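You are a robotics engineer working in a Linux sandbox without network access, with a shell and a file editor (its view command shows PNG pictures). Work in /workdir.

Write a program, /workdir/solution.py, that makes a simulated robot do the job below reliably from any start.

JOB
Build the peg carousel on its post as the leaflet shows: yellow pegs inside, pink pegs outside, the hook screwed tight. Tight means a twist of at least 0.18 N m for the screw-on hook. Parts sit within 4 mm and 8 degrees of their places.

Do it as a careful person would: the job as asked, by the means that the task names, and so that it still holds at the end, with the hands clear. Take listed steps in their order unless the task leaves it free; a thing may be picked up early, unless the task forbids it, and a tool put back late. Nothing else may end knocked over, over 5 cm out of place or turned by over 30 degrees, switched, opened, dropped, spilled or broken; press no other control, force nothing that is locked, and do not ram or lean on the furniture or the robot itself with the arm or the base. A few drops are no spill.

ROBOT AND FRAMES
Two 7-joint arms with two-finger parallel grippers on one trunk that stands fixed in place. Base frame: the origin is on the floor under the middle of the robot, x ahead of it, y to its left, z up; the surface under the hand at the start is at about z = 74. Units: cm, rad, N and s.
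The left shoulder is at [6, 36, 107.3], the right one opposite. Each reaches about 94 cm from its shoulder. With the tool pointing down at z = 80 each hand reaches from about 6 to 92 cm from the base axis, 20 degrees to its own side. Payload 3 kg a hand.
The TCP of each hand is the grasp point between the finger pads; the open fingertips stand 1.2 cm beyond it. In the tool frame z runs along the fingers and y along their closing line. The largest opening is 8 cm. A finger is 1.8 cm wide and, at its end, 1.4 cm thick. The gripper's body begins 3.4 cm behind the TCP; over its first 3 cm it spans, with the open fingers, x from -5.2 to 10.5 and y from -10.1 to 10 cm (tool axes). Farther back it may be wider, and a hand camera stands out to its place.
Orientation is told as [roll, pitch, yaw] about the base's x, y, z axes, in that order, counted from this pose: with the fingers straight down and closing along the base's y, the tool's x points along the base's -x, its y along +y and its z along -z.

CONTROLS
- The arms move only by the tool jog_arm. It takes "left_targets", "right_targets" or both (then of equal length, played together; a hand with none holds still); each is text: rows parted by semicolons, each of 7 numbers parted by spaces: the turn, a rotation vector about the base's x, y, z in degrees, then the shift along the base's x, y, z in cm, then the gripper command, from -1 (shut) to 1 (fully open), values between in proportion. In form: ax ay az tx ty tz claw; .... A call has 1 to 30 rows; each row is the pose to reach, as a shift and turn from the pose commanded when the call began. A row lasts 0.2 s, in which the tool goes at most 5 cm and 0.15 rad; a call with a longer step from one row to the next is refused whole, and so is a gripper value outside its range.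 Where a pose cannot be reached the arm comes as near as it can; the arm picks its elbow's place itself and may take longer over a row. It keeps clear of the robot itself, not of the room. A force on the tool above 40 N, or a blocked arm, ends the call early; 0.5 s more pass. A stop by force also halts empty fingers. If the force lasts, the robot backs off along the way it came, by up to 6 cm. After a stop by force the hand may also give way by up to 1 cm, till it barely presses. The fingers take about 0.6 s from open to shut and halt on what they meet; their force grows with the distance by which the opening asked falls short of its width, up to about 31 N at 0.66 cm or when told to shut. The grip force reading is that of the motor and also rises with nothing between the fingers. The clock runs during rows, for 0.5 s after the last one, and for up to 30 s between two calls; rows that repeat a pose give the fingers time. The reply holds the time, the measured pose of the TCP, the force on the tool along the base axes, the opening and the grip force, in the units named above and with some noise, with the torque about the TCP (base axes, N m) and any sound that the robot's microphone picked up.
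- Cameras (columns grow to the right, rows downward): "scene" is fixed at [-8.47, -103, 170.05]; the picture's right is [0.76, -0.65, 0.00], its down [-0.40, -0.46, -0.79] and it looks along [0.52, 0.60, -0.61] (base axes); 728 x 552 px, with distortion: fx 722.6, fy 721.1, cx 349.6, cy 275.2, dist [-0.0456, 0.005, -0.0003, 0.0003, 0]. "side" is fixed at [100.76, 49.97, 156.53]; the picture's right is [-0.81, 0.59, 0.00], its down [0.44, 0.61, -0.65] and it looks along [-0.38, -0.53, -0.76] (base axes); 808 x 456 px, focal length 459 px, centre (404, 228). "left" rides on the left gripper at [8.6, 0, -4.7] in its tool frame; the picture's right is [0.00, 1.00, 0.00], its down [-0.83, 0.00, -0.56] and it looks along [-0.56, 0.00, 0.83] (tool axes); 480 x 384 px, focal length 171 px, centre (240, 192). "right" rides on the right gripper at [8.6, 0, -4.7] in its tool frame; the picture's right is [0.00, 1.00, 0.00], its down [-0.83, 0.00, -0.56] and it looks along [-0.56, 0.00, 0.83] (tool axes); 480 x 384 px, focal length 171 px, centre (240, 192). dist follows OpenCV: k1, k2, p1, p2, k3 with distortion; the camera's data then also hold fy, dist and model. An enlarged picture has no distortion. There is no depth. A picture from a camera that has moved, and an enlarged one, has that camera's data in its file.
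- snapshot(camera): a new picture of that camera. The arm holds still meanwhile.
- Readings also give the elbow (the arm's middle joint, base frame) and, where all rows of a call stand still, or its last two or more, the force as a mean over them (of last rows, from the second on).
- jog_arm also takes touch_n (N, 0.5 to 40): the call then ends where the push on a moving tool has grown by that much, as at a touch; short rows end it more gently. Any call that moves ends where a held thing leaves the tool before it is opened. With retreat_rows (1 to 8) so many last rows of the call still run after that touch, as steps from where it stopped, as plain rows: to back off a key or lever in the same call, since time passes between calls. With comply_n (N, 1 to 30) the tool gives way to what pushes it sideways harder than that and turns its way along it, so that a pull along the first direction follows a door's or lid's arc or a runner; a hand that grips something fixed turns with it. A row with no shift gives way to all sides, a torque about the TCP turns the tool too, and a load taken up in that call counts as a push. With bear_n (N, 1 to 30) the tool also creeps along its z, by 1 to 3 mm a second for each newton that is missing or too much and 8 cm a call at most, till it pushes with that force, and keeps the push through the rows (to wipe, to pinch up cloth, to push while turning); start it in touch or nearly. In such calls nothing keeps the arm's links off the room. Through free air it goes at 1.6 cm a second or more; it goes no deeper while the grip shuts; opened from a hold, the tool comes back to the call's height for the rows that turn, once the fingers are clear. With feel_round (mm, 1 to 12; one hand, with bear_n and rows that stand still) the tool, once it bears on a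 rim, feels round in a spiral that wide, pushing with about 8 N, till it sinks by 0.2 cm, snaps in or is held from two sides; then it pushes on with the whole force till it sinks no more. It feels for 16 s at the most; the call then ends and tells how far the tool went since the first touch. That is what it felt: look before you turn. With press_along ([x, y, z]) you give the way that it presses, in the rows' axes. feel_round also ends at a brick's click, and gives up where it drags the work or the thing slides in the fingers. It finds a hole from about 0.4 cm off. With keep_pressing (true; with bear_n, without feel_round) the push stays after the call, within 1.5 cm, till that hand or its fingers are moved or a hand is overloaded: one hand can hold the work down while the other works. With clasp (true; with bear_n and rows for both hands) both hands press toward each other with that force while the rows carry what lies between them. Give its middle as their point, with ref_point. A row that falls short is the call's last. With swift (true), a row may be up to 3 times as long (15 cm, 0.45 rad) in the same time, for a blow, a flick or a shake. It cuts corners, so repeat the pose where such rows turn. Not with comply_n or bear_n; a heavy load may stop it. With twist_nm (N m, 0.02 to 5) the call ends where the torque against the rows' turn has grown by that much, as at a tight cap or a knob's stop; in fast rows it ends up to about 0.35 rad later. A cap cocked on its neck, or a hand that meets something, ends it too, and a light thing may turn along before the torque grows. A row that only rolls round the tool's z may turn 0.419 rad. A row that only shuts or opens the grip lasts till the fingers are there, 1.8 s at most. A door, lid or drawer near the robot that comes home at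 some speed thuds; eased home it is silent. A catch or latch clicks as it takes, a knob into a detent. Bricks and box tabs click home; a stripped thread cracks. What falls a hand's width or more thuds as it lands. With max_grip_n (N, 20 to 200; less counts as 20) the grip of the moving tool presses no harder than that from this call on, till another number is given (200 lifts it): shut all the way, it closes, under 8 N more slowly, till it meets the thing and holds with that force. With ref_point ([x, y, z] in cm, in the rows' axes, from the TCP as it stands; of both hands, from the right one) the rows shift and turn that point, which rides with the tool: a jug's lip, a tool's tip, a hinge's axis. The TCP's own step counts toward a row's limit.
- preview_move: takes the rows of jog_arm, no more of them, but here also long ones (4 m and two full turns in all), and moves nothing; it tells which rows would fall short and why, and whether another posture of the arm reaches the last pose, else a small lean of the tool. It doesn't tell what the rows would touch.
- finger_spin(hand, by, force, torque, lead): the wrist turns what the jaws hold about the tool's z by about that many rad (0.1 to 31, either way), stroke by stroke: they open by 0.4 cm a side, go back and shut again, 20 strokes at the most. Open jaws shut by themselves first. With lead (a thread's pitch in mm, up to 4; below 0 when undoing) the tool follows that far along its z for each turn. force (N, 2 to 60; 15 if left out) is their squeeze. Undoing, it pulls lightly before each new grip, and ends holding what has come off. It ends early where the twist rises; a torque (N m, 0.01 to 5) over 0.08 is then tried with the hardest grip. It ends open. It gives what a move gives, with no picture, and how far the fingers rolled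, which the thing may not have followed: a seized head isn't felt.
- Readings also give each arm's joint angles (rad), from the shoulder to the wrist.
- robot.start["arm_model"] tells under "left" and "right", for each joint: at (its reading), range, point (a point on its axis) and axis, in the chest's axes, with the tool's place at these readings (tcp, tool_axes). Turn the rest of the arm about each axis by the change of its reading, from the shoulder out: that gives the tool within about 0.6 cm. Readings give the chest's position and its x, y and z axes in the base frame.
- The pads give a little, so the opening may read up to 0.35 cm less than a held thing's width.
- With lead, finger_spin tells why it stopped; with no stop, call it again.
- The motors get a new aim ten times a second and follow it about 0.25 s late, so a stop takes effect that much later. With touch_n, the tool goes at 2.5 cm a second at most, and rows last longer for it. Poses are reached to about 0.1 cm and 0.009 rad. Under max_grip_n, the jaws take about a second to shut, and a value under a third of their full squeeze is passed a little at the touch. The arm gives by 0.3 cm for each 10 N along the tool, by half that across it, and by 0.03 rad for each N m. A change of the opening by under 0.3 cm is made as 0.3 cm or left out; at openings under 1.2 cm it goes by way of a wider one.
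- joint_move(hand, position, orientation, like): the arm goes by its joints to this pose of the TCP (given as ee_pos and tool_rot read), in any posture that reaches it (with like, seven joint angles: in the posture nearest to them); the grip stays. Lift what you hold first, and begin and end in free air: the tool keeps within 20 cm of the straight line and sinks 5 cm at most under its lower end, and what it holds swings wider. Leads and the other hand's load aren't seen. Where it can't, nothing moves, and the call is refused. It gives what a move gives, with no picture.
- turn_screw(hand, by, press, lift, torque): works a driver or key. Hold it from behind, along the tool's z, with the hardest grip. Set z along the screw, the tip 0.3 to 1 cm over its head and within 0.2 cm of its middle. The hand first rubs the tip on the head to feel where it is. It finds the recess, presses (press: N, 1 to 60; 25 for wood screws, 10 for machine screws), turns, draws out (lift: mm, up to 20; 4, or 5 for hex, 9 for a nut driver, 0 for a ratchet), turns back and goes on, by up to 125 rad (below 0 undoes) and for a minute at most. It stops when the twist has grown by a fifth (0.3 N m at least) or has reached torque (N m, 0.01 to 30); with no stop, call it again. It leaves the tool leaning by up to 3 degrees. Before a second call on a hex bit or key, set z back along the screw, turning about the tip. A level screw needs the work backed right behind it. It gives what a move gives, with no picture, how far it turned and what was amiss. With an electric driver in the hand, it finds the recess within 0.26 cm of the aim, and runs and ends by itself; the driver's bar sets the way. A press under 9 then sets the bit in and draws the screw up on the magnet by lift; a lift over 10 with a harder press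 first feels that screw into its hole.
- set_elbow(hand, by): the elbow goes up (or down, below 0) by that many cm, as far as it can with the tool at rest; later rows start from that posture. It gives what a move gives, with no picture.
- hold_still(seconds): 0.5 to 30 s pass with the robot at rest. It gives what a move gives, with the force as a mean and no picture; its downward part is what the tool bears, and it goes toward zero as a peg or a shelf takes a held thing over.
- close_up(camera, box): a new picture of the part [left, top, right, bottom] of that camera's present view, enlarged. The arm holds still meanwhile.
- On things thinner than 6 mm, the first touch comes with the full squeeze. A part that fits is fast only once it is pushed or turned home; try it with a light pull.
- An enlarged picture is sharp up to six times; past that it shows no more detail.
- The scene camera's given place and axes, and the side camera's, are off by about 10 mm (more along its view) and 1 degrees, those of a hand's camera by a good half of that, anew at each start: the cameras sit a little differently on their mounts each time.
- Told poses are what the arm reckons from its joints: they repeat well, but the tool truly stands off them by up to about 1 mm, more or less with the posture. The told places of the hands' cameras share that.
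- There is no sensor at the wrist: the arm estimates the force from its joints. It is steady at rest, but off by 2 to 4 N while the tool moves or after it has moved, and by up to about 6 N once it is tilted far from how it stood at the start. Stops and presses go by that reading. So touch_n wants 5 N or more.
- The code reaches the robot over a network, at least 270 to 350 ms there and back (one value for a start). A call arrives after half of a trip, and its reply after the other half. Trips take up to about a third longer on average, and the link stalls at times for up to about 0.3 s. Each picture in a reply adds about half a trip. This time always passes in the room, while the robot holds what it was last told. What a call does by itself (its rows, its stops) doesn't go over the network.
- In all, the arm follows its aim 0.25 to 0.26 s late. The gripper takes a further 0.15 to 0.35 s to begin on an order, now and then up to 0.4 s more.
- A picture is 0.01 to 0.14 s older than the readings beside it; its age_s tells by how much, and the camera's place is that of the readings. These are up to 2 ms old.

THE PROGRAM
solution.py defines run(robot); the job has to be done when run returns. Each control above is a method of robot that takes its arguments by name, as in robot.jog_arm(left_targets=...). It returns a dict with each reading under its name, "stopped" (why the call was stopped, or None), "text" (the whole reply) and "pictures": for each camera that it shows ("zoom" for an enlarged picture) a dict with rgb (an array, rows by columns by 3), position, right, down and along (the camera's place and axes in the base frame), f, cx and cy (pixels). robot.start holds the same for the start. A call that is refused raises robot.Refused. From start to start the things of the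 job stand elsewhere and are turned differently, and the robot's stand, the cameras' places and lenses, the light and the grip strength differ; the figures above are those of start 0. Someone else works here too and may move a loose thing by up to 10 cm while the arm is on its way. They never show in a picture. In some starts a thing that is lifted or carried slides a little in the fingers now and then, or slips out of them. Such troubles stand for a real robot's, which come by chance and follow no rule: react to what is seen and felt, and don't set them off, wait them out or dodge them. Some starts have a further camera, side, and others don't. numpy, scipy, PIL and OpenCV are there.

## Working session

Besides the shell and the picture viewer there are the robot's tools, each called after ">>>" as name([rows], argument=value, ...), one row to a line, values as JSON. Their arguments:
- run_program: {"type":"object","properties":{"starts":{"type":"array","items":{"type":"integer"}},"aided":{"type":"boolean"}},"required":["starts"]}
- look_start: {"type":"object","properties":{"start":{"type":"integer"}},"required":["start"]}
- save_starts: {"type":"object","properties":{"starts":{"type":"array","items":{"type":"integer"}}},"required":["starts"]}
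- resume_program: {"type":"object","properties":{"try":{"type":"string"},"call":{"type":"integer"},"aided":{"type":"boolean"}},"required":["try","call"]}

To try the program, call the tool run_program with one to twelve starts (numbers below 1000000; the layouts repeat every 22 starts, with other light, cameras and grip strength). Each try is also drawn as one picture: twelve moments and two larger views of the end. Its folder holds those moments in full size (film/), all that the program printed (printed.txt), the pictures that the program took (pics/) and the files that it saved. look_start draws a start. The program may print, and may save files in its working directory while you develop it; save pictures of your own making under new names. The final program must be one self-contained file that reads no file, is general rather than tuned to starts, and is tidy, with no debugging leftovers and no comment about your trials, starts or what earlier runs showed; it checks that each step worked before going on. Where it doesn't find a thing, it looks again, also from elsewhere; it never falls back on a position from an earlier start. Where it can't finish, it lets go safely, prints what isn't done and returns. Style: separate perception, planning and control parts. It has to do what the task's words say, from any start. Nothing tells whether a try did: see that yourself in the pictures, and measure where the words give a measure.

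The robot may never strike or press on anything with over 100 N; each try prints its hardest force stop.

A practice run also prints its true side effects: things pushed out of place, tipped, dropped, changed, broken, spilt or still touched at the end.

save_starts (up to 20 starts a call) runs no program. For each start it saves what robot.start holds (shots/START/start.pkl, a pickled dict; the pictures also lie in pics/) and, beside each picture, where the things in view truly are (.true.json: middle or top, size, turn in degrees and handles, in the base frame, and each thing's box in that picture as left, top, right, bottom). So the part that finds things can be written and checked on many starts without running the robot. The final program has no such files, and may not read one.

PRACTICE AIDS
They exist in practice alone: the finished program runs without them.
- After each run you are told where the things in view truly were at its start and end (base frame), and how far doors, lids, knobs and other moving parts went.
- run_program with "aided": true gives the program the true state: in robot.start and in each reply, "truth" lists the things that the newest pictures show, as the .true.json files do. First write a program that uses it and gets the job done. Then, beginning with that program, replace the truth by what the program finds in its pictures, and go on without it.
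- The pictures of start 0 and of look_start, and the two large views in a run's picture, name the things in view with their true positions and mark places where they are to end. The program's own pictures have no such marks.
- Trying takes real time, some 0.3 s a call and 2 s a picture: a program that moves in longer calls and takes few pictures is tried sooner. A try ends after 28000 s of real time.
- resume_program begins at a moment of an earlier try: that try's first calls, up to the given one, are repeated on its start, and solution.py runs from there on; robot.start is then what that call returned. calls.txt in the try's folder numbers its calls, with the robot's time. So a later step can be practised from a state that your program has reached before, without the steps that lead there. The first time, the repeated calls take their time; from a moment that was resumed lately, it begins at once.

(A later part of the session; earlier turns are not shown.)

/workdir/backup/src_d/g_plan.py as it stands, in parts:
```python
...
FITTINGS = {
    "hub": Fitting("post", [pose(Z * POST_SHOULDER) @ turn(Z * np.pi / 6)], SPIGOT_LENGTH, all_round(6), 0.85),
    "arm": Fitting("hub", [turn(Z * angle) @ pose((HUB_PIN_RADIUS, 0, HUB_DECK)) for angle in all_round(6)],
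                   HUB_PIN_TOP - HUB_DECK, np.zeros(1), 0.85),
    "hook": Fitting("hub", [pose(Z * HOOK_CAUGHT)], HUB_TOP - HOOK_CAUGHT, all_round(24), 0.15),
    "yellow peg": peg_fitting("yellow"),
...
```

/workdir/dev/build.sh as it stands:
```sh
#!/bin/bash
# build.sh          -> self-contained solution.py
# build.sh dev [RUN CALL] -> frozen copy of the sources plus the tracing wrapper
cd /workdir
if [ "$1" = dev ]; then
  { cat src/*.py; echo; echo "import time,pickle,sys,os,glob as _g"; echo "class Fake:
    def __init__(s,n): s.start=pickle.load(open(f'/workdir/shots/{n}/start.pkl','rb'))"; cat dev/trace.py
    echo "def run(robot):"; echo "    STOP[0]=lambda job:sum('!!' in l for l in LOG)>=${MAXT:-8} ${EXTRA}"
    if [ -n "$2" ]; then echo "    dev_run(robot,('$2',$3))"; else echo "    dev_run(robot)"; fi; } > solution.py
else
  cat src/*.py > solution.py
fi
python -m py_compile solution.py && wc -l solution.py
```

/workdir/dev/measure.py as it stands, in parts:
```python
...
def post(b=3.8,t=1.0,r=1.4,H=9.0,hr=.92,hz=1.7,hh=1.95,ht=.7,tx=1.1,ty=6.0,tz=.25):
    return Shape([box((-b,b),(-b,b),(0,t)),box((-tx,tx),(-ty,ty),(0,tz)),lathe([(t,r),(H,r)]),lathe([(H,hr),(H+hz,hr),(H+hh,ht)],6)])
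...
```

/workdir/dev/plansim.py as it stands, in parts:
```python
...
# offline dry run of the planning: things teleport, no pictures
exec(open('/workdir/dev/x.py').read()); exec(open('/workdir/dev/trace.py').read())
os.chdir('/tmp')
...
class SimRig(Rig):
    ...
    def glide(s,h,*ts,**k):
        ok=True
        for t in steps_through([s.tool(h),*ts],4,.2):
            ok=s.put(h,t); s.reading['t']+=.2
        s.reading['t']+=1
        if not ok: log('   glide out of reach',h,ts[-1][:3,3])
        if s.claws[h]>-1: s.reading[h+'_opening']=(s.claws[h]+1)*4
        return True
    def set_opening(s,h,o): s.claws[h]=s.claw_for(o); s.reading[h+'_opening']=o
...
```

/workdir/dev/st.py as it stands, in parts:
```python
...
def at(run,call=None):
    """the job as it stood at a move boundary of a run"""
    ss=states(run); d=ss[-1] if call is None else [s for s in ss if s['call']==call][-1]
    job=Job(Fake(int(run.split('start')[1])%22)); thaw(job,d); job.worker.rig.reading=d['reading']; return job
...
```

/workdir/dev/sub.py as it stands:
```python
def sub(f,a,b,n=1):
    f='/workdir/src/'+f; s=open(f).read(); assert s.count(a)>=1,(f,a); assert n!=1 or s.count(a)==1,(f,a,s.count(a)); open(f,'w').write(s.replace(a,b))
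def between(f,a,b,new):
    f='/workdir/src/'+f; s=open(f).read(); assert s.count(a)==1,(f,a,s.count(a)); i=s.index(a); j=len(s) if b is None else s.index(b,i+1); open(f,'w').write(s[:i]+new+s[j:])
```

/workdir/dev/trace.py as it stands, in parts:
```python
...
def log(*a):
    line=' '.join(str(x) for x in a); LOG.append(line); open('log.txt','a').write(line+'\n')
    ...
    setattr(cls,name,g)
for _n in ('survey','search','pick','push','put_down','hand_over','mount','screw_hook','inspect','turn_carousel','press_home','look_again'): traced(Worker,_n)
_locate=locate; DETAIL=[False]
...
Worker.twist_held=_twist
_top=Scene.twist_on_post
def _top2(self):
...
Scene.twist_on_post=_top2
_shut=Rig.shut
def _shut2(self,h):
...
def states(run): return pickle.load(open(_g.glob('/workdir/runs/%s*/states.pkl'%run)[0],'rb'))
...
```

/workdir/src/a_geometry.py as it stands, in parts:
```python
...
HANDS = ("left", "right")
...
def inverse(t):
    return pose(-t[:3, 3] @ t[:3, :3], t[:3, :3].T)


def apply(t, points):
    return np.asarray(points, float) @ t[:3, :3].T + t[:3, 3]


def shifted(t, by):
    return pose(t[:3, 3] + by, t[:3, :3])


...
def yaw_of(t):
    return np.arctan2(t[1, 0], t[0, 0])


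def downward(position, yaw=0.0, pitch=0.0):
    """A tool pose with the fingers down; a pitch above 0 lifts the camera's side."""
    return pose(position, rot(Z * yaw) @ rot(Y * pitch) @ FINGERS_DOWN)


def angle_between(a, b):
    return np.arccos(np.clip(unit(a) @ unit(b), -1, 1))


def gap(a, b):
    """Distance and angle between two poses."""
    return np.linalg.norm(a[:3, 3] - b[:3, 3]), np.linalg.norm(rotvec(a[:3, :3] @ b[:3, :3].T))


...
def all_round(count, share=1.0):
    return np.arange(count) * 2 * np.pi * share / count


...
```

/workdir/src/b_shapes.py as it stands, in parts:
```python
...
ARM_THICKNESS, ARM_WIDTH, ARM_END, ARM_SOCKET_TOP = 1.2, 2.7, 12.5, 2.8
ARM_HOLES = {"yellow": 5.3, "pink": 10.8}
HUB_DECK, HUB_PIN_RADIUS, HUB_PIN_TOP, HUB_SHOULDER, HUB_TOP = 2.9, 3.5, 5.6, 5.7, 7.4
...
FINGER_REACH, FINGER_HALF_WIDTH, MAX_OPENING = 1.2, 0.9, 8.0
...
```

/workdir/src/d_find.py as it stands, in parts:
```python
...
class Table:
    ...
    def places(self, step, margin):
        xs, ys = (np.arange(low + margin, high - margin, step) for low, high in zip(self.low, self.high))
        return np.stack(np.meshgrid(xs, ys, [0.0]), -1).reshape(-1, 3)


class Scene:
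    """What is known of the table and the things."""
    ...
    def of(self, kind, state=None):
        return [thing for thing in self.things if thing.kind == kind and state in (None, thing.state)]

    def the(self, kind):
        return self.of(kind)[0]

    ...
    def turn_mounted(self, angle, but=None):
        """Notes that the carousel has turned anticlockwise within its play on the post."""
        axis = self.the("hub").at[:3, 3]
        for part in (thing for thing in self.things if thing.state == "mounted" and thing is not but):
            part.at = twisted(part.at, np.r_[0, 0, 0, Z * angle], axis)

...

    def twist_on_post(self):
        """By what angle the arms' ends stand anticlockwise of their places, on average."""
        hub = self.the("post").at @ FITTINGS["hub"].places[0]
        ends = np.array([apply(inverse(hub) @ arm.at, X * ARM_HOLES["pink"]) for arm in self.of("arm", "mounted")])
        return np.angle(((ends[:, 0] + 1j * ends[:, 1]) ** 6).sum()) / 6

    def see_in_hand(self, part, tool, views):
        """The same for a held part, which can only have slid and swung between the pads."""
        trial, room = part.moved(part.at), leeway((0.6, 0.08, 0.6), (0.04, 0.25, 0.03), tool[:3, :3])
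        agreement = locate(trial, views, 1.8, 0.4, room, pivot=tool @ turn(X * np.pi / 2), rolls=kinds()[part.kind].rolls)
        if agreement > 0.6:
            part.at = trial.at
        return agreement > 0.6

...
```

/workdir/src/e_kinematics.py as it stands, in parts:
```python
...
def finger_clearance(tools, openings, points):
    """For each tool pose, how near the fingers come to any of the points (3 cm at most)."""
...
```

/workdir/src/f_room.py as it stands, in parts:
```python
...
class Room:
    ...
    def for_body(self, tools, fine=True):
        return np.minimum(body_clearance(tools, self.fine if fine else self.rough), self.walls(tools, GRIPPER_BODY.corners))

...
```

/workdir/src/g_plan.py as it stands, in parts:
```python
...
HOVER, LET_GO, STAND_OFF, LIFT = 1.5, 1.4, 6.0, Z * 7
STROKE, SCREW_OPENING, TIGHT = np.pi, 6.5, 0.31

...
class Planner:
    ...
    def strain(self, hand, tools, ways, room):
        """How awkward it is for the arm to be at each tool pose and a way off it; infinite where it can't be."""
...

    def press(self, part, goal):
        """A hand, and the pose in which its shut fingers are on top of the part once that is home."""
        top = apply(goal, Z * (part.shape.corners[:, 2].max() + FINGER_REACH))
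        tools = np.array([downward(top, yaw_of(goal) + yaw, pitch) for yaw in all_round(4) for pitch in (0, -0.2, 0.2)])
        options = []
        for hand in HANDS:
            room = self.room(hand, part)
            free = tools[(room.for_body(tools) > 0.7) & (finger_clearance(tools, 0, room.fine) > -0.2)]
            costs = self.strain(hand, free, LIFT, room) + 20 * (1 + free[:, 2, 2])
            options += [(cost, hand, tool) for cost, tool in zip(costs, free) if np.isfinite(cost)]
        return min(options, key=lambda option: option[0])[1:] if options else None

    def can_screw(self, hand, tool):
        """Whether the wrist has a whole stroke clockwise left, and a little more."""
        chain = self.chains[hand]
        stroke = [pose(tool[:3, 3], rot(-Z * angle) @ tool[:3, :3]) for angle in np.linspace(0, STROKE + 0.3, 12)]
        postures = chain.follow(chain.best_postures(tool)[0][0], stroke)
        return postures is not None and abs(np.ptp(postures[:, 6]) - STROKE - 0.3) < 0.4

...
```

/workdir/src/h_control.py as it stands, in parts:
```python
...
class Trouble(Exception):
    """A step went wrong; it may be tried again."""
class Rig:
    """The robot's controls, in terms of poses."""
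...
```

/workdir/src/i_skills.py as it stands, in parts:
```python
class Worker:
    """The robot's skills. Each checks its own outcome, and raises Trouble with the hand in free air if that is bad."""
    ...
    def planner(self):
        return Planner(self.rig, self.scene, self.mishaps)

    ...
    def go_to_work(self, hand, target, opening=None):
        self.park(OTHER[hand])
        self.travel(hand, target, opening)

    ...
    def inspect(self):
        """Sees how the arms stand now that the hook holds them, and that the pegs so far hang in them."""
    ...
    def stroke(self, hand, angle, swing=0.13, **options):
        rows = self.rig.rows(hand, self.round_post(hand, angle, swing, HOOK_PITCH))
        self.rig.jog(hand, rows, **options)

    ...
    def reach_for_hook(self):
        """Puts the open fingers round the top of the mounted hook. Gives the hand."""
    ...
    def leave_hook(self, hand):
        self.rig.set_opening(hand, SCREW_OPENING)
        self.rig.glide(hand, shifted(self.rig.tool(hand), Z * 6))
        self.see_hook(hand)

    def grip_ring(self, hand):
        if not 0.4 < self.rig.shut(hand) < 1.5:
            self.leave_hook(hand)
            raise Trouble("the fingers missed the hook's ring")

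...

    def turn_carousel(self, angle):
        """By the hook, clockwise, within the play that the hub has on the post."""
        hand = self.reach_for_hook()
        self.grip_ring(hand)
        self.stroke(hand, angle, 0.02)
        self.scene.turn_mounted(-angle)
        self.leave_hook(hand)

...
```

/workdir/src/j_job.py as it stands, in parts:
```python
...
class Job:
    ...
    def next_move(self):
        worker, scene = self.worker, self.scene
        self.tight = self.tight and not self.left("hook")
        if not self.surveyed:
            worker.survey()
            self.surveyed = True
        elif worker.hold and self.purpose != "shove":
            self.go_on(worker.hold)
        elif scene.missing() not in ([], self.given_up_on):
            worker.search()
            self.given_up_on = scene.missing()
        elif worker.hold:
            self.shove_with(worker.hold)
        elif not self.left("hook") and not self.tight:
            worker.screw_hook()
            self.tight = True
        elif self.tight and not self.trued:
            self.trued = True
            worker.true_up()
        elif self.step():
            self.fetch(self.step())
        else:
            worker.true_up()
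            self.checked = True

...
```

```bash
cd /workdir; cat > /tmp/e2.py <<'EOF'
exec(open('/workdir/dev/sub.py').read())
between('g_plan.py','    def press(self, part, goal):','    def can_screw(','''    def easiest(self, tools, opening, part):
        """A hand, and the one of these poses at a mounted part that it gets to best from above."""
        options = []
        for hand in HANDS:
            room = self.room(hand, part)
            free = tools[(room.for_body(tools) > 0.7) & (finger_clearance(tools, opening, room.fine) > -0.2)]
            costs = self.strain(hand, free, LIFT, room) + 20 * (1 + free[:, 2, 2])
            options += [(cost, hand, tool) for cost, tool in zip(costs, free) if np.isfinite(cost)]
        return min(options, key=lambda option: option[0])[1:] if options else None

    def press(self, part, goal):
        """A hand, and the pose in which its shut fingers are on top of the part once that is home."""
        top = apply(goal, Z * (part.shape.corners[:, 2].max() + FINGER_REACH))
        tools = [downward(top, yaw_of(goal) + yaw, pitch) for yaw in all_round(4) for pitch in (0, -0.2, 0.2)]
        return self.easiest(np.array(tools), 0, part)

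    def straddle(self, arm):
        """A hand, and the pose in which its open fingers are on either side of an arm's end once that is straight."""
        straight = self.scene.true_place(arm)
        end = apply(straight, (ARM_HOLES["pink"], 0, ARM_THICKNESS))
        tools = [downward(end, yaw_of(straight) + yaw, pitch) for yaw in (0, np.pi) for pitch in np.linspace(-0.6, 0.6, 7)]
        return self.easiest(np.array(tools), STRADDLE_OPENING, arm)

''')
sub('g_plan.py','STROKE, SCREW_OPENING, TIGHT = np.pi, 6.5, 0.31','STROKE, SCREW_OPENING, STRADDLE_OPENING, TIGHT = np.pi, 6.5, 5.5, 0.31')
between('d_find.py','    def twist_on_post(self):','    def see_in_hand(','''    def true_place(self, arm):
        """Where a mounted arm would be if it had no play on its pin, and the hub none on the post."""
        hub = self.the("post").at @ FITTINGS["hub"].places[0]
        hub[:2, 3] = np.mean([each.at[:2, 3] for each in self.of("arm", "mounted")], axis=0)
        return min((hub @ place for place in FITTINGS["arm"].places), key=lambda at: gap(at, arm.at)[1])

    def aside(self, arm):
        """How far a mounted arm's outer hole is anticlockwise of its true place."""
        return apply(inverse(self.true_place(arm)) @ arm.at, X * ARM_HOLES["pink"])[1]

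    def twist_on_post(self):
        """By what angle the carousel as a whole stands anticlockwise of its true place."""
        return np.mean([self.aside(arm) for arm in self.of("arm", "mounted")]) / (HUB_PIN_RADIUS + ARM_HOLES["pink"])

''')
between('i_skills.py','    def turn_carousel(self, angle):',None,'''    # Truing up

    def turn_carousel(self, angle):
        """By the hook, clockwise, within the play that the hub has on the post."""
        hand = self.reach_for_hook()
        self.grip_ring(hand)
        self.stroke(hand, angle, 0.02)
        self.scene.turn_mounted(-angle)
        self.leave_hook(hand)

    def centre_hub(self):
        """Checks the carousel, and sets it in the middle of its play on the post."""
        self.inspect()
        for tolerance in (0.01, 0.017):
            twist = self.scene.twist_on_post()
            if abs(twist) < tolerance:
                break
            self.turn_carousel(np.clip(twist, -0.06, 0.06))
            self.inspect()

    def straighten(self, arm):
        """Swings an arm straight on its pin: the jaws close in on its end, just short of a grip."""
        rig, straddle = self.rig, self.planner().straddle(arm)
        if straddle:
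            hand, tool = straddle
            self.go_to_work(hand, shifted(tool, Z * 5), STRADDLE_OPENING)
            if rig.glide(hand, tool, touch_n=8):
                for opening in (ARM_WIDTH + 1.2, ARM_WIDTH + 0.1, STRADDLE_OPENING):
                    rig.set_opening(hand, opening)
            rig.glide(hand, shifted(tool, Z * 5))

    def true_up(self):
        """Checks the finished carousel, and sets its hub and its arms in the middle of their play."""
        scene = self.scene
        self.centre_hub()
        for tolerance in (0.18, 0.25, 0.3):
            crooked = [arm for arm in scene.of("arm", "mounted") if abs(scene.aside(arm)) > tolerance]
            if not crooked:
                return
            for arm in crooked:
                self.straighten(arm)
            self.inspect()
        if max(abs(scene.aside(arm)) for arm in scene.of("arm", "mounted")) > 0.35:
            raise Trouble("the carousel's arms aren't straight")
''')
sub('j_job.py','''            self.trued = True
            worker.true_up()''','''            self.trued = True
            worker.centre_hub()''')
EOF
python3 /tmp/e2.py
sed -i "s/'turn_carousel','press_home'/'turn_carousel','straighten','press_home'/" dev/trace.py
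cat >> dev/trace.py <<'EOF'
_ins=Worker.inspect
def _ins2(self):
    _ins(self); log('      aside',[round(float(self.scene.aside(a)),2) for a in self.scene.of('arm','mounted')])
Worker.inspect=_ins2
EOF
python3 - <<'EOF'
s=open('/workdir/dev/trace.py').read()
i=s.index('_top=Scene.twist_on_post'); j=s.index('_shut=Rig.shut')
open('/workdir/dev/trace.py','w').write(s[:i]+s[j:])
EOF
cat > /tmp/t1.py <<'EOF'
exec(open('/workdir/dev/st.py').read())
for r in '035_start38 035_start39 035_start40 035_start41 035_start43 035_start45'.split():
    job=at(r); S=job.scene; p=job.worker.planner()
    o=[]
    for a in S.of('arm'):
        s=p.straddle(a); o.append('%+.2f %s'%(S.aside(a),s and '%s%.0f'%(s[0][0],np.degrees(angle_between(s[1][:3,2],-Z)))))
    print(r,'%.1f'%np.degrees(S.twist_on_post()),o)
print([s['call'] for s in states('035_start39')][-5:])
EOF
python3 /tmp/t1.py 2>&1 | tail
```

```text
035_start38 -0.1 ['+0.04 r0', '+0.26 r0', '+0.12 r0', '-0.46 r0', '+0.08 l0', '-0.18 l0']
035_start39 0.4 ['-0.13 r0', '+0.46 r0', '+0.20 l0', '-0.21 l0', '-0.27 r0', '+0.59 r0']
035_start40 0.2 ['+0.08 r0', '-0.35 r0', '+0.48 l0', '-0.15 l0', '+0.09 r0', '+0.11 r0']
035_start41 0.7 ['+0.19 l0', '+0.45 l0', '+0.08 r0', '+0.08 r0', '+0.14 r0', '+0.09 r0']
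035_start43 -0.0 ['+0.40 r0', '-0.50 l0', '+0.23 r0', '+0.10 r0', '+0.14 l0', '-0.38 r0']
035_start45 0.1 ['-0.18 r11', '+0.12 r0', '+0.07 r0', '-0.04 l0', '-0.07 l0', '+0.26 r0']
[1038, 1046, 1062, 1076, 1122]
```

```bash
cd /workdir; cp -r src backup/src_j; MAXT=30 dev/build.sh dev
```

```text
3307 solution.py
```

>>> run_program(starts=[47,71,52,57,59,86,44])

```text
start 47: the program ran to its end; ended at 2408 s after 1255 calls; force stops 0; side effects: none; picture: runs/036_start47/film.png
truly, at the start (base frame, cm): carousel hub middle [69.7, -21.7, 77.7], turned 125.0 degrees; carousel arm middle [43.9, -56.0, 75.4], turned 146.0 degrees; carousel arm middle [72.2, -57.1, 75.4], turned -179.0 degrees; carousel arm middle [57.0, -41.1, 75.4], turned -167.0 degrees; carousel arm middle [44.2, -28.1, 75.4], turned 6.0 degrees; carousel arm middle [71.6, -45.4, 75.4], turned 106.0 degrees; carousel arm middle [47.2, -12.2, 75.4], turned -97.0 degrees; swivel peg middle [54.2, -19.2, 75.4], turned -151.0 degrees; swivel peg middle [56.9, -6.3, 74.8], turned 11.0 degrees; swivel peg middle [75.3, 7.4, 74.8], turned -169.0 degrees; swivel peg middle [45.2, -1.1, 74.8], turned 94.0 degrees; swivel peg middle [71.8, -8.3, 74.9], turned -74.0 degrees; swivel peg middle [51.8, -13.7, 74.8], turned 65.0 degrees; swivel peg middle [78.2, -10.5, 74.8], turned -98.0 degrees; swivel peg middle [52.2, 18.6, 74.8], turned -97.0 degrees; swivel peg middle [37.7, -13.5, 74.8], turned 148.0 degrees
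truly, at the end (base frame, cm): carousel hub middle [58.0, -25.0, 86.2], turned 151.0 degrees; carousel arm middle [66.1, -29.5, 86.9], turned -29.0 degrees; carousel arm middle [50.1, -20.3, 86.9], turned 149.0 degrees; carousel arm middle [65.9, -20.3, 86.9], turned 31.0 degrees; carousel arm middle [57.9, -15.7, 86.9], turned 91.0 degrees; carousel arm middle [50.1, -29.7, 86.9], turned -149.0 degrees; carousel arm middle [58.2, -34.2, 86.9], turned -89.0 degrees; swivel peg middle [58.1, -33.8, 84.5], turned -59.0 degrees; swivel peg middle [58.1, -16.3, 84.5], turned 136.0 degrees; swivel peg middle [50.5, -29.3, 84.5], turned -1.0 degrees; swivel peg middle [65.5, -29.3, 84.6], turned 106.0 degrees; swivel peg middle [65.4, -20.5, 84.5], turned 166.0 degrees; swivel peg middle [50.5, -20.5, 84.5], turned -26.0 degrees; swivel peg middle [45.9, -32.2, 84.5], turned 136.0 degrees; swivel peg middle [57.9, -10.8, 84.5], turned 14.0 degrees; swivel peg middle [45.9, -17.7, 84.5], turned 122.0 degrees
Trying again: the pink peg isn't in the right hand.
undone [] real 2066 s

start 71: the program ran to its end; ended at 2309 s after 1174 calls; force stops 0; side effects: none; picture: runs/036_start71/film.png
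truly, at the start (base frame, cm): carousel hub middle [38.5, 21.4, 77.7], turned 13.0 degrees; carousel arm middle [46.2, -16.2, 75.4], turned -30.0 degrees; carousel arm middle [51.6, -48.3, 75.4], turned 177.0 degrees; carousel arm middle [62.6, -19.9, 75.4], turned -147.0 degrees; carousel arm middle [39.7, -28.5, 75.4], turned -161.0 degrees; carousel arm middle [66.8, -5.6, 75.4], turned -108.0 degrees; carousel arm middle [41.1, -2.6, 75.4], turned 87.0 degrees; swivel peg middle [42.8, 38.3, 74.8], turned 79.0 degrees; swivel peg middle [70.9, 21.1, 74.8], turned -75.0 degrees; swivel peg middle [70.3, 26.4, 74.8], turned 176.0 degrees; swivel peg middle [49.4, 6.5, 74.8], turned -39.0 degrees; swivel peg middle [55.5, -3.8, 75.8], turned 172.0 degrees; swivel peg middle [55.6, 11.4, 74.8], turned -53.0 degrees; swivel peg middle [63.6, 1.6, 74.8], turned 161.0 degrees; swivel peg middle [60.0, 43.1, 74.8], turned -2.0 degrees; swivel peg middle [48.7, 0.9, 75.8], turned 124.0 degrees
truly, at the end (base frame, cm): carousel hub middle [53.0, 0.0, 86.2], turned -30.0 degrees; carousel arm middle [61.0, -4.6, 86.9], turned -30.0 degrees; carousel arm middle [45.0, -4.6, 86.9], turned -150.0 degrees; carousel arm middle [53.0, 9.2, 86.9], turned 90.0 degrees; carousel arm middle [52.9, -9.3, 86.9], turned -90.0 degrees; carousel arm middle [61.0, 4.6, 86.9], turned 30.0 degrees; carousel arm middle [45.0, 4.6, 86.9], turned 151.0 degrees; swivel peg middle [45.4, 4.2, 84.5], turned 26.0 degrees; swivel peg middle [52.9, -8.8, 84.5], turned -33.0 degrees; swivel peg middle [45.4, -4.4, 84.5], turned -60.0 degrees; swivel peg middle [53.0, 8.7, 84.5], turned 35.0 degrees; swivel peg middle [60.6, -4.4, 84.5], turned 91.0 degrees; swivel peg middle [60.5, 4.4,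 84.5], turned 165.0 degrees; swivel peg middle [53.0, -14.4, 84.5], turned 118.0 degrees; swivel peg middle [40.7, -7.2, 84.5], turned -136.0 degrees; swivel peg middle [65.4, -7.0, 84.5], turned -19.0 degrees
Trying again: the arm isn't where it was.
undone [] real 1949 s

start 52: the program ran to its end; ended at 2987 s after 1489 calls; force stops 0; side effects: none; picture: runs/036_start52/film.png
truly, at the start (base frame, cm): carousel hub middle [54.7, 11.5, 77.7], turned 141.0 degrees; carousel arm middle [61.9, -33.1, 75.4], turned 139.0 degrees; carousel arm middle [53.8, -48.6, 75.4], turned 67.0 degrees; carousel arm middle [87.0, -41.2, 75.4], turned -90.0 degrees; carousel arm middle [54.4, -20.9, 75.4], turned -152.0 degrees; carousel arm middle [85.9, -12.6, 75.4], turned -86.0 degrees; carousel arm middle [60.3, -5.9, 75.4], turned -112.0 degrees; swivel peg middle [74.3, -0.3, 74.9], turned 74.0 degrees; swivel peg middle [79.6, 28.5, 74.8], turned 84.0 degrees; swivel peg middle [62.4, 25.3, 74.8], turned -143.0 degrees; swivel peg middle [88.8, 7.1, 74.8], turned 5.0 degrees; swivel peg middle [76.1, -8.9, 74.8], turned 89.0 degrees; swivel peg middle [68.2, -1.7, 74.8], turned 26.0 degrees; swivel peg middle [75.4, 25.2, 75.7], turned -4.0 degrees; swivel peg middle [73.4, -10.7, 74.9], turned -117.0 degrees; swivel peg middle [46.1, -4.6, 74.7], turned 80.0 degrees
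truly, at the end (base frame, cm): carousel hub middle [68.0, -15.0, 86.2], turned 89.0 degrees; carousel arm middle [60.0, -10.3, 86.9], turned 150.0 degrees; carousel arm middle [75.9, -19.7, 86.9], turned -30.0 degrees; carousel arm middle [76.0, -10.5, 86.9], turned 30.0 degrees; carousel arm middle [68.0, -5.8, 86.9], turned 91.0 degrees; carousel arm middle [67.9, -24.2, 86.9], turned -91.0 degrees; carousel arm middle [60.0, -19.6, 86.9], turned -150.0 degrees; swivel peg middle [75.6, -10.8, 84.5], turned 60.0 degrees; swivel peg middle [60.5, -10.6, 84.5], turned -65.0 degrees; swivel peg middle [75.6, -19.6, 84.6], turned 19.0 degrees; swivel peg middle [68.0, -6.3, 84.6], turned -22.0 degrees; swivel peg middle [67.8, -23.7, 84.5], turned -64.0 degrees; swivel peg middle [60.4, -19.3, 84.6], turned -105.0 degrees; swivel peg middle [55.7, -22.0, 84.6], turned -121.0 degrees; swivel peg middle [67.9, -0.8, 84.6], turned 152.0 degrees; swivel peg middle [67.8, -29.3, 84.6], turned -34.0 degrees
undone [] real 2564 s

start 57: the program ran to its end; ended at 3492 s after 1510 calls; force stops 0; side effects: none; picture: runs/036_start57/film.png
truly, at the start (base frame, cm): carousel hub middle [50.8, 28.8, 77.7], turned 131.0 degrees; carousel arm middle [47.9, -20.1, 75.4], turned -75.0 degrees; carousel arm middle [61.9, -19.5, 75.4], turned -55.0 degrees; carousel arm middle [74.7, -25.1, 75.4], turned 122.0 degrees; carousel arm middle [58.3, -31.3, 75.4], turned 10.0 degrees; carousel arm middle [48.7, -3.4, 75.4], turned 158.0 degrees; carousel arm middle [49.3, 10.3, 75.4], turned 26.0 degrees; swivel peg middle [65.8, 43.4, 74.8], turned 150.0 degrees; swivel peg middle [64.4, 15.6, 74.8], turned 32.0 degrees; swivel peg middle [61.2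, 5.1, 75.1], turned -102.0 degrees; swivel peg middle [75.7, 9.0, 74.8], turned -73.0 degrees; swivel peg middle [76.3, -5.8, 74.8], turned -144.0 degrees; swivel peg middle [85.3, 31.0, 74.8], turned -79.0 degrees; swivel peg middle [77.5, 3.2, 74.8], turned -72.0 degrees; swivel peg middle [73.4, 17.0, 74.8], turned 151.0 degrees; swivel peg middle [69.0, 8.2, 74.8], turned 20.0 degrees
truly, at the end (base frame, cm): carousel hub middle [63.0, 0.0, 86.2], turned 92.0 degrees; carousel arm middle [63.4, -9.2, 86.9], turned -87.0 degrees; carousel arm middle [62.6, 9.2, 86.9], turned 93.0 degrees; carousel arm middle [54.8, 4.3, 86.9], turned 152.0 degrees; carousel arm middle [55.2, -4.9, 86.9], turned -148.0 degrees; carousel arm middle [70.8, 5.0, 86.9], turned 33.0 degrees; carousel arm middle [71.2, -4.3, 86.9], turned -27.0 degrees; swivel peg middle [70.3, 4.7, 84.5], turned -27.0 degrees; swivel peg middle [63.3, -8.8, 84.5], turned -43.0 degrees; swivel peg middle [62.7, 8.8, 84.5], turned -119.0 degrees; swivel peg middle [55.6, -4.7, 84.5], turned -45.0 degrees; swivel peg middle [70.9, -4.2, 84.5], turned 18.0 degrees; swivel peg middle [55.4, 4.2, 84.5], turned -176.0 degrees; swivel peg middle [63.7, -14.1, 84.5], turned -40.0 degrees; swivel peg middle [51.0, -7.5, 84.5], turned -18.0 degrees; swivel peg middle [62.5, 14.2, 84.5], turned -26.0 degrees
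Trying again: the pink peg isn't in the right hand.
Trying again: the arm isn't seen in its place.
Trying again: there was no better place to put the pink peg down.
Trying again: the yellow peg isn't in the right hand.
Trying again: the pink peg can't be gripped as planned.
Trying again: the pink peg isn't in the left hand.
Trying again: no pink peg can be gripped.
Trying again: no pink peg can be gripped.
Trying again: no pink peg can be gripped.
Trying again: no pink peg can be gripped.
Trying again: no pink peg can be gripped.
Trying again: no pink peg can be gripped.
Trying again: no pink peg can be gripped.
Trying again: no pink peg can be gripped.
Trying again: no pink peg can be gripped.
Trying again: no pink peg can be gripped.
Trying again: no pink peg can be gripped.
Trying again: no pink peg can be gripped.
Trying again: no pink peg can be gripped.
Trying again: no pink peg can be gripped.
Trying again: no pink peg can be gripped.
undone ['1 x pink peg to mount', 'the last check'] real 3409 s

start 59: the program ran to its end; ended at 1309 s after 686 calls; force stops 18, the hardest at 66 N; side effects: none; picture: runs/036_start59/film.png
truly, at the start (base frame, cm): carousel hub middle [31.5, -6.5, 77.7], turned 24.0 degrees; carousel arm middle [30.6, -42.9, 75.4], turned -86.0 degrees; carousel arm middle [62.5, -60.3, 75.4], turned -135.0 degrees; carousel arm middle [37.9, -66.6, 75.4], turned 159.0 degrees; carousel arm middle [47.8, -56.0, 75.4], turned -39.0 degrees; carousel arm middle [53.5, -76.5, 75.4], turned 165.0 degrees; carousel arm middle [34.4, -22.7, 75.4], turned -117.0 degrees; swivel peg middle [49.9, -18.1, 74.8], turned 95.0 degrees; swivel peg middle [68.2, -12.1, 74.9], turned 70.0 degrees; swivel peg middle [58.5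, 14.9, 74.8], turned 44.0 degrees; swivel peg middle [61.5, 1.9, 74.8], turned 2.0 degrees; swivel peg middle [56.7, -14.1, 74.8], turned -146.0 degrees; swivel peg middle [57.6, -22.5, 74.8], turned -75.0 degrees; swivel peg middle [50.2, -28.9, 74.9], turned -167.0 degrees; swivel peg middle [59.6, -3.7, 74.8], turned -2.0 degrees; swivel peg middle [60.8, -19.3, 74.8], turned 87.0 degrees
truly, at the end (base frame, cm): carousel hub middle [43.0, -30.0, 86.2], turned 30.0 degrees; carousel arm middle [42.8, -39.2, 86.9], turned -92.0 degrees; carousel arm middle [51.0, -25.3, 86.9], turned 31.0 degrees; carousel arm middle [42.7, -20.8, 86.9], turned 93.0 degrees; carousel arm middle [50.8, -34.9, 86.9], turned -33.0 degrees; carousel arm middle [34.9, -25.7, 86.9], turned 153.0 degrees; carousel arm middle [35.1, -34.8, 86.9], turned -148.0 degrees; swivel peg middle [51.5, 17.3, 74.8], turned -180.0 degrees; swivel peg middle [68.2, -12.1, 74.9], turned 70.0 degrees; swivel peg middle [58.5, 14.9, 74.8], turned 44.0 degrees; swivel peg middle [61.5, 1.9, 74.8], turned 2.0 degrees; swivel peg middle [56.5, 25.0, 74.8], turned -180.0 degrees; swivel peg middle [32.0, 4.0, 74.8], turned 70.0 degrees; swivel peg middle [46.5, 24.8, 74.9], turned 180.0 degrees; swivel peg middle [59.6, -3.7, 74.8], turned -2.0 degrees; swivel peg middle [66.4, 22.2, 74.8], turned -119.0 degrees
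nded pose is now the measured one).
Trying again: the right hand didn't get to its goal (stopped in row 2 (right hand): the force on the tool passed its limit at 47 N (the readings are from after the stop); the commanded pose is now the measured one).
Trying again: the right hand didn't get to its goal (stopped in row 2 (right hand): the force on the tool passed its limit at 50 N (the readings are from after the stop); the commanded pose is now the measured one).
Trying again: the right hand didn't get to its goal (stopped in row 2 (right hand): the force on the tool passed its limit at 47 N (the readings are from after the stop); the commanded pose is now the measured one).
Trying again: the right hand didn't get to its goal (stopped in row 2 (right hand): the force on the tool passed its limit at 48 N (the readings are from after the stop); the commanded pose is now the measured one).
Trying again: the right hand didn't get to its goal (stopped in row 2 (right hand): the force on the tool passed its limit at 47 N (the readings are from after the stop); the commanded pose is now the measured one).
Trying again: the right hand didn't get to its goal (stopped in row 2 (right hand): the force on the tool passed its limit at 49 N (the readings are from after the stop); the commanded pose is now the measured one).
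While winding up: the right hand didn't get to its goal (stopped in row 2 (right hand): the force on the tool passed its limit at 50 N (the readings are from after the stop); the commanded pose is now the measured one).
While winding up: the right hand didn't get to its goal (stopped in row 2 (right hand): the force on the tool passed its limit at 47 N (the readings are from after the stop); the commanded pose is now the measured one).
While winding up: the right hand didn't get to its goal (stopped in row 2 (right hand): the force on the tool passed its limit at 50 N (the readings are from after the stop); the commanded pose is now the measured one).
While winding up: the right hand didn't get to its goal (stopped in row 2 (right hand): the force on the tool passed its limit at 66 N (the readings are from after the stop); the commanded pose is now the measured one).
While winding up: the right hand didn't get to its goal (stopped in row 2 (right hand): the force on the tool passed its limit at 50 N (the readings are from after the stop); the commanded pose is now the measured one).
undone ['1 x hook to mount', '6 x yellow peg to mount'] real 1163 s

start 86: the program ran to its end; ended at 2606 s after 1278 calls; force stops 0; side effects: none; picture: runs/036_start86/film.png
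truly, at the start (base frame, cm): carousel hub middle [28.1, 21.5, 77.7], turned 90.0 degrees; carousel arm middle [29.3, -14.0, 75.4], turned 101.0 degrees; carousel arm middle [50.4, -4.2, 75.4], turned -79.0 degrees; carousel arm middle [53.5, -19.5, 75.4], turned 67.0 degrees; carousel arm middle [42.4, -32.8, 75.4], turned -128.0 degrees; carousel arm middle [62.2, 10.3, 75.4], turned 91.0 degrees; carousel arm middle [36.8, -5.6, 75.4], turned -86.0 degrees; swivel peg middle [39.6, 50.2, 74.8], turned -86.0 degrees; swivel peg middle [48.0, 28.0, 74.8], turned 170.0 degrees; swivel peg middle [43.7, 29.3, 74.8], turned -70.0 degrees; swivel peg middle [31.9, 41.9, 74.8], turned 141.0 degrees; swivel peg middle [42.0, 21.2, 74.8], turned 44.0 degrees; swivel peg middle [64.2, 28.2, 74.8], turned -152.0 degrees; swivel peg middle [56.3, 28.9, 74.8], turned -135.0 degrees; swivel peg middle [57.4, 24.1, 74.8], turned -80.0 degrees; swivel peg middle [57.7, 50.5, 74.9], turned -85.0 degrees
truly, at the end (base frame, cm): carousel hub middle [43.0, 10.0, 86.2], turned 90.0 degrees; carousel arm middle [51.0, 5.4, 86.9], turned -29.0 degrees; carousel arm middle [43.1, 19.2, 86.9], turned 89.0 degrees; carousel arm middle [35.0, 14.6, 86.9], turned 150.0 degrees; carousel arm middle [35.0, 5.3, 86.9], turned -150.0 degrees; carousel arm middle [51.0, 14.6, 86.9], turned 30.0 degrees; carousel arm middle [43.0, 0.7, 86.9], turned -90.0 degrees; swivel peg middle [35.5, 14.2, 84.5], turned -136.0 degrees; swivel peg middle [50.5, 5.6, 84.5], turned 13.0 degrees; swivel peg middle [50.6, 14.2, 84.5], turned 29.0 degrees; swivel peg middle [35.5, 5.7, 84.5], turned -14.0 degrees; swivel peg middle [43.0, 18.7, 84.5], turned 33.0 degrees; swivel peg middle [42.9, 1.2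, 84.5], turned -31.0 degrees; swivel peg middle [43.0, -4.2, 84.5], turned -14.0 degrees; swivel peg middle [30.8, 2.9, 84.5], turned 137.0 degrees; swivel peg middle [43.0, 24.2, 84.5], turned 177.0 degrees
Trying again: the yellow peg can't be gripped as planned.
undone [] real 2257 s

start 44: the program ran to its end; ended at 2312 s after 1220 calls; force stops 0; side effects: none; picture: runs/036_start44/film.png
truly, at the start (base frame, cm): carousel hub middle [46.0, 14.9, 77.7], turned -71.0 degrees; carousel arm middle [58.8, -22.2, 75.4], turned 120.0 degrees; carousel arm middle [50.6, -37.9, 75.4], turned -92.0 degrees; carousel arm middle [75.6, -19.2, 75.4], turned -79.0 degrees; carousel arm middle [85.7, -52.7, 75.4], turned -55.0 degrees; carousel arm middle [71.7, -38.9, 75.4], turned 104.0 degrees; carousel arm middle [46.5, -11.7, 75.4], turned -175.0 degrees; swivel peg middle [50.8, 3.7, 74.8], turned -8.0 degrees; swivel peg middle [56.1, 5.1, 74.8], turned -170.0 degrees; swivel peg middle [63.2, -2.2, 74.8], turned 109.0 degrees; swivel peg middle [57.2, -6.6, 74.8], turned -180.0 degrees; swivel peg middle [79.9, -4.8, 74.8], turned 101.0 degrees; swivel peg middle [82.0, -15.6, 74.8], turned 140.0 degrees; swivel peg middle [74.5, -4.4, 74.9], turned 5.0 degrees; swivel peg middle [79.8, 25.9, 74.8], turned 148.0 degrees; swivel peg middle [69.8, -16.2, 74.9], turned -33.0 degrees
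truly, at the end (base frame, cm): carousel hub middle [63.0, -15.0, 86.2], turned -91.0 degrees; carousel arm middle [63.1, -5.8, 86.9], turned 90.0 degrees; carousel arm middle [55.1, -10.3, 86.9], turned 149.0 degrees; carousel arm middle [54.9, -19.5, 86.9], turned -151.0 degrees; carousel arm middle [63.0, -24.3, 86.9], turned -89.0 degrees; carousel arm middle [71.0, -10.5, 86.9], turned 30.0 degrees; carousel arm middle [71.0, -19.7, 86.9], turned -30.0 degrees; swivel peg middle [70.6, -19.3, 84.6], turned 107.0 degrees; swivel peg middle [70.6, -10.9, 84.5], turned -105.0 degrees; swivel peg middle [55.4, -19.1, 84.6], turned -35.0 degrees; swivel peg middle [63.1, -23.7, 84.5], turned 62.0 degrees; swivel peg middle [55.5, -10.6, 84.5], turned -116.0 degrees; swivel peg middle [62.9, -6.4, 84.6], turned -46.0 degrees; swivel peg middle [63.1, -29.2, 84.5], turned -111.0 degrees; swivel peg middle [50.8, -7.7, 84.6], turned -36.0 degrees; swivel peg middle [62.9, -0.7, 84.6], turned -39.0 degrees
undone [] real 2030 s
```

```bash
cd /workdir; n=$(grep -n "force on the tool" runs/036_start59/log.txt | head -1 | cut -d: -f1); sed -n "$((n-22)),$((n+14))p" runs/036_start59/log.txt | cut -c1-260
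```

```text
#88 t184 r215 pick right hook site(0, 0, 6.8500000000000005) [ 50.71 -42.74  75.75] tilt0 open2.6 cost0.39
      #93 identify hook True agree 0.98 at [ 53.   -40.75  76.27] axis [-0.74 -0.65 -0.15] moved [-0.02 -0.03  0.01]
      shut 0.83 force 24.2 [-0.1 -0.3  0.5]
      #98 see_in_hand hook agree 0.00 moved [0. 0. 0.] tilt 0.0 turn 0.0
   !! the hook can't be made out in the right hand
#98 t203 r225 put_down right hook site(0, 0, 6.8500000000000005) [34.   14.43 75.89] tilt0 open2.2 cost0.08
      #106 identify hook True agree 0.97 at [33.47 17.41 76.23] axis [ 0.09 -0.99 -0.15] moved [-0.84 -0.2  -0.28]
#106 t218 r235 pick left yellow peg site(0, 0, -0.6) [ 54.87 -23.32  75.7 ] tilt0 open4.0 cost0.19
      elbow right 3.7 [-8.0, -27.0, 136.0] [-0.7, -0.8, -0.3, 2.6, -0.2, 1.3, -0.3]
      #119 identify yellow peg True agree 0.98 at [ 57.64 -22.58  74.75] axis [-0.96 -0.26  0.13] moved [0.03 0.   0.03]
      shut 2.11 force 25.2 [-1.6  0.3  1.5]
      #124 see_in_hand yellow peg agree 0.95 moved [ 0.02 -0.06 -0.05] tilt 1.1 turn 1.1
#124 t252 r249 put_down left yellow peg site(0, 0, -0.6) [66.43 16.05 75.88] tilt1 open3.6 cost0.17
      #127 see_in_hand yellow peg agree 0.99 moved [ 0.04 -0.05 -0.01] tilt 0.2 turn 0.6
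      #133 identify yellow peg True agree 0.97 at [63.95 17.46 74.76] axis [ 0.86 -0.5   0.12] moved [-0.08 -0.03 -0.02]
#133 t267 r259 pick left pink peg site(0, 0, -2.75) [ 61.43 -19.38  75.63] tilt15 open3.4 cost0.24
      #136 identify pink peg True agree 0.95 at [ 60.81 -19.35  74.85] axis [ 0.99 -0.06  0.12] moved [ 0.07 -0.02  0.05]
      shut 1.39 force 25.0 [-0.9  0.2  0.2]
      #141 see_in_hand pink peg agree 0.93 moved [-0.03 -0.05 -0.06] tilt 0.4 turn 3.5
#141 t281 r266 put_down left pink peg site(0, 0, -2.75) [65.85 22.8  75.78] tilt15 open3.0 cost0.21
      elbow left 1.1 [30.0, 26.0, 127.0] [0.5, 0.7, -0.3, 1.7, 0.1, 1.0, -0.3]
      #145 see_in_hand pink peg agree 0.95 moved [-0.04 -0.08 -0.02] tilt 1.6 turn 1.9
      #147 stop jog_arm stopped in row 1 (left hand): the force on the tool changed by as much as was asked; the commanded pose now lies on the row's line ([65.9, 22.8, 75.9], [-1.0, -1.0, 0.0])
      #152 identify pink peg True agree 0.98 at [66.36 22.13 74.88] axis [-0.88  0.46  0.11] moved [-0.19 -0.38 -0.2 ]
#152 t300 r278 pick left yellow peg site(0, 0, -2.75) [ 56.26 -13.53  75.66] tilt15 open3.4 cost0.22
      #155 identify yellow peg True agree 0.96 at [ 56.64 -14.08  74.86] axis [-0.56  0.82  0.12] moved [-0.    0.02  0.07]
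      shut 1.39 force 24.9 [ 0.3  1.1 -0.5]
      #160 see_in_hand yellow peg agree 0.95 moved [-0.01  0.   -0.05] tilt 0.3 turn 1.4
#160 t312 r284 put_down left yellow peg site(0, 0, -2.75) [56.5  25.69 75.77] tilt15 open3.0 cost0.09
      #163 see_in_hand yellow peg agree 0.91 moved [-0.02  0.   -0.01] tilt 0.2 turn 1.4
      #169 identify yellow peg True agree 0.98 at [56.52 25.02 74.86] axis [-0.    0.99  0.12] moved [0.07 0.   0.01]
#169 t326 r293 pick right arm site(5.5, 0, 0.6) [ 30.55 -42.71  75.59] tilt30 open4.5 cost1.36
      elbow left 3.8 [-8.0, 27.0, 135.0] [-0.7, -0.8, -0.3, 2.6, -0.2, 1.3, -0.3]
      #175 identify arm True agree 1.00 at [ 30.52 -42.91  75.32] axis [-0.  0.  1.] moved [-0.04  0.03 -0.03]
      shut 2.67 force 24.9 [-2.9 -0.5  1.1]
      #180 see_in_hand arm agree 0.96 moved [-0.1  -0.04 -0.02] tilt 0.3 turn 0.3
#180 t346 r304 put_down right arm site(5.5, 0, 0.6) [ 34.11 -77.97  75.76] tilt30 open4.1 cost0.09
```

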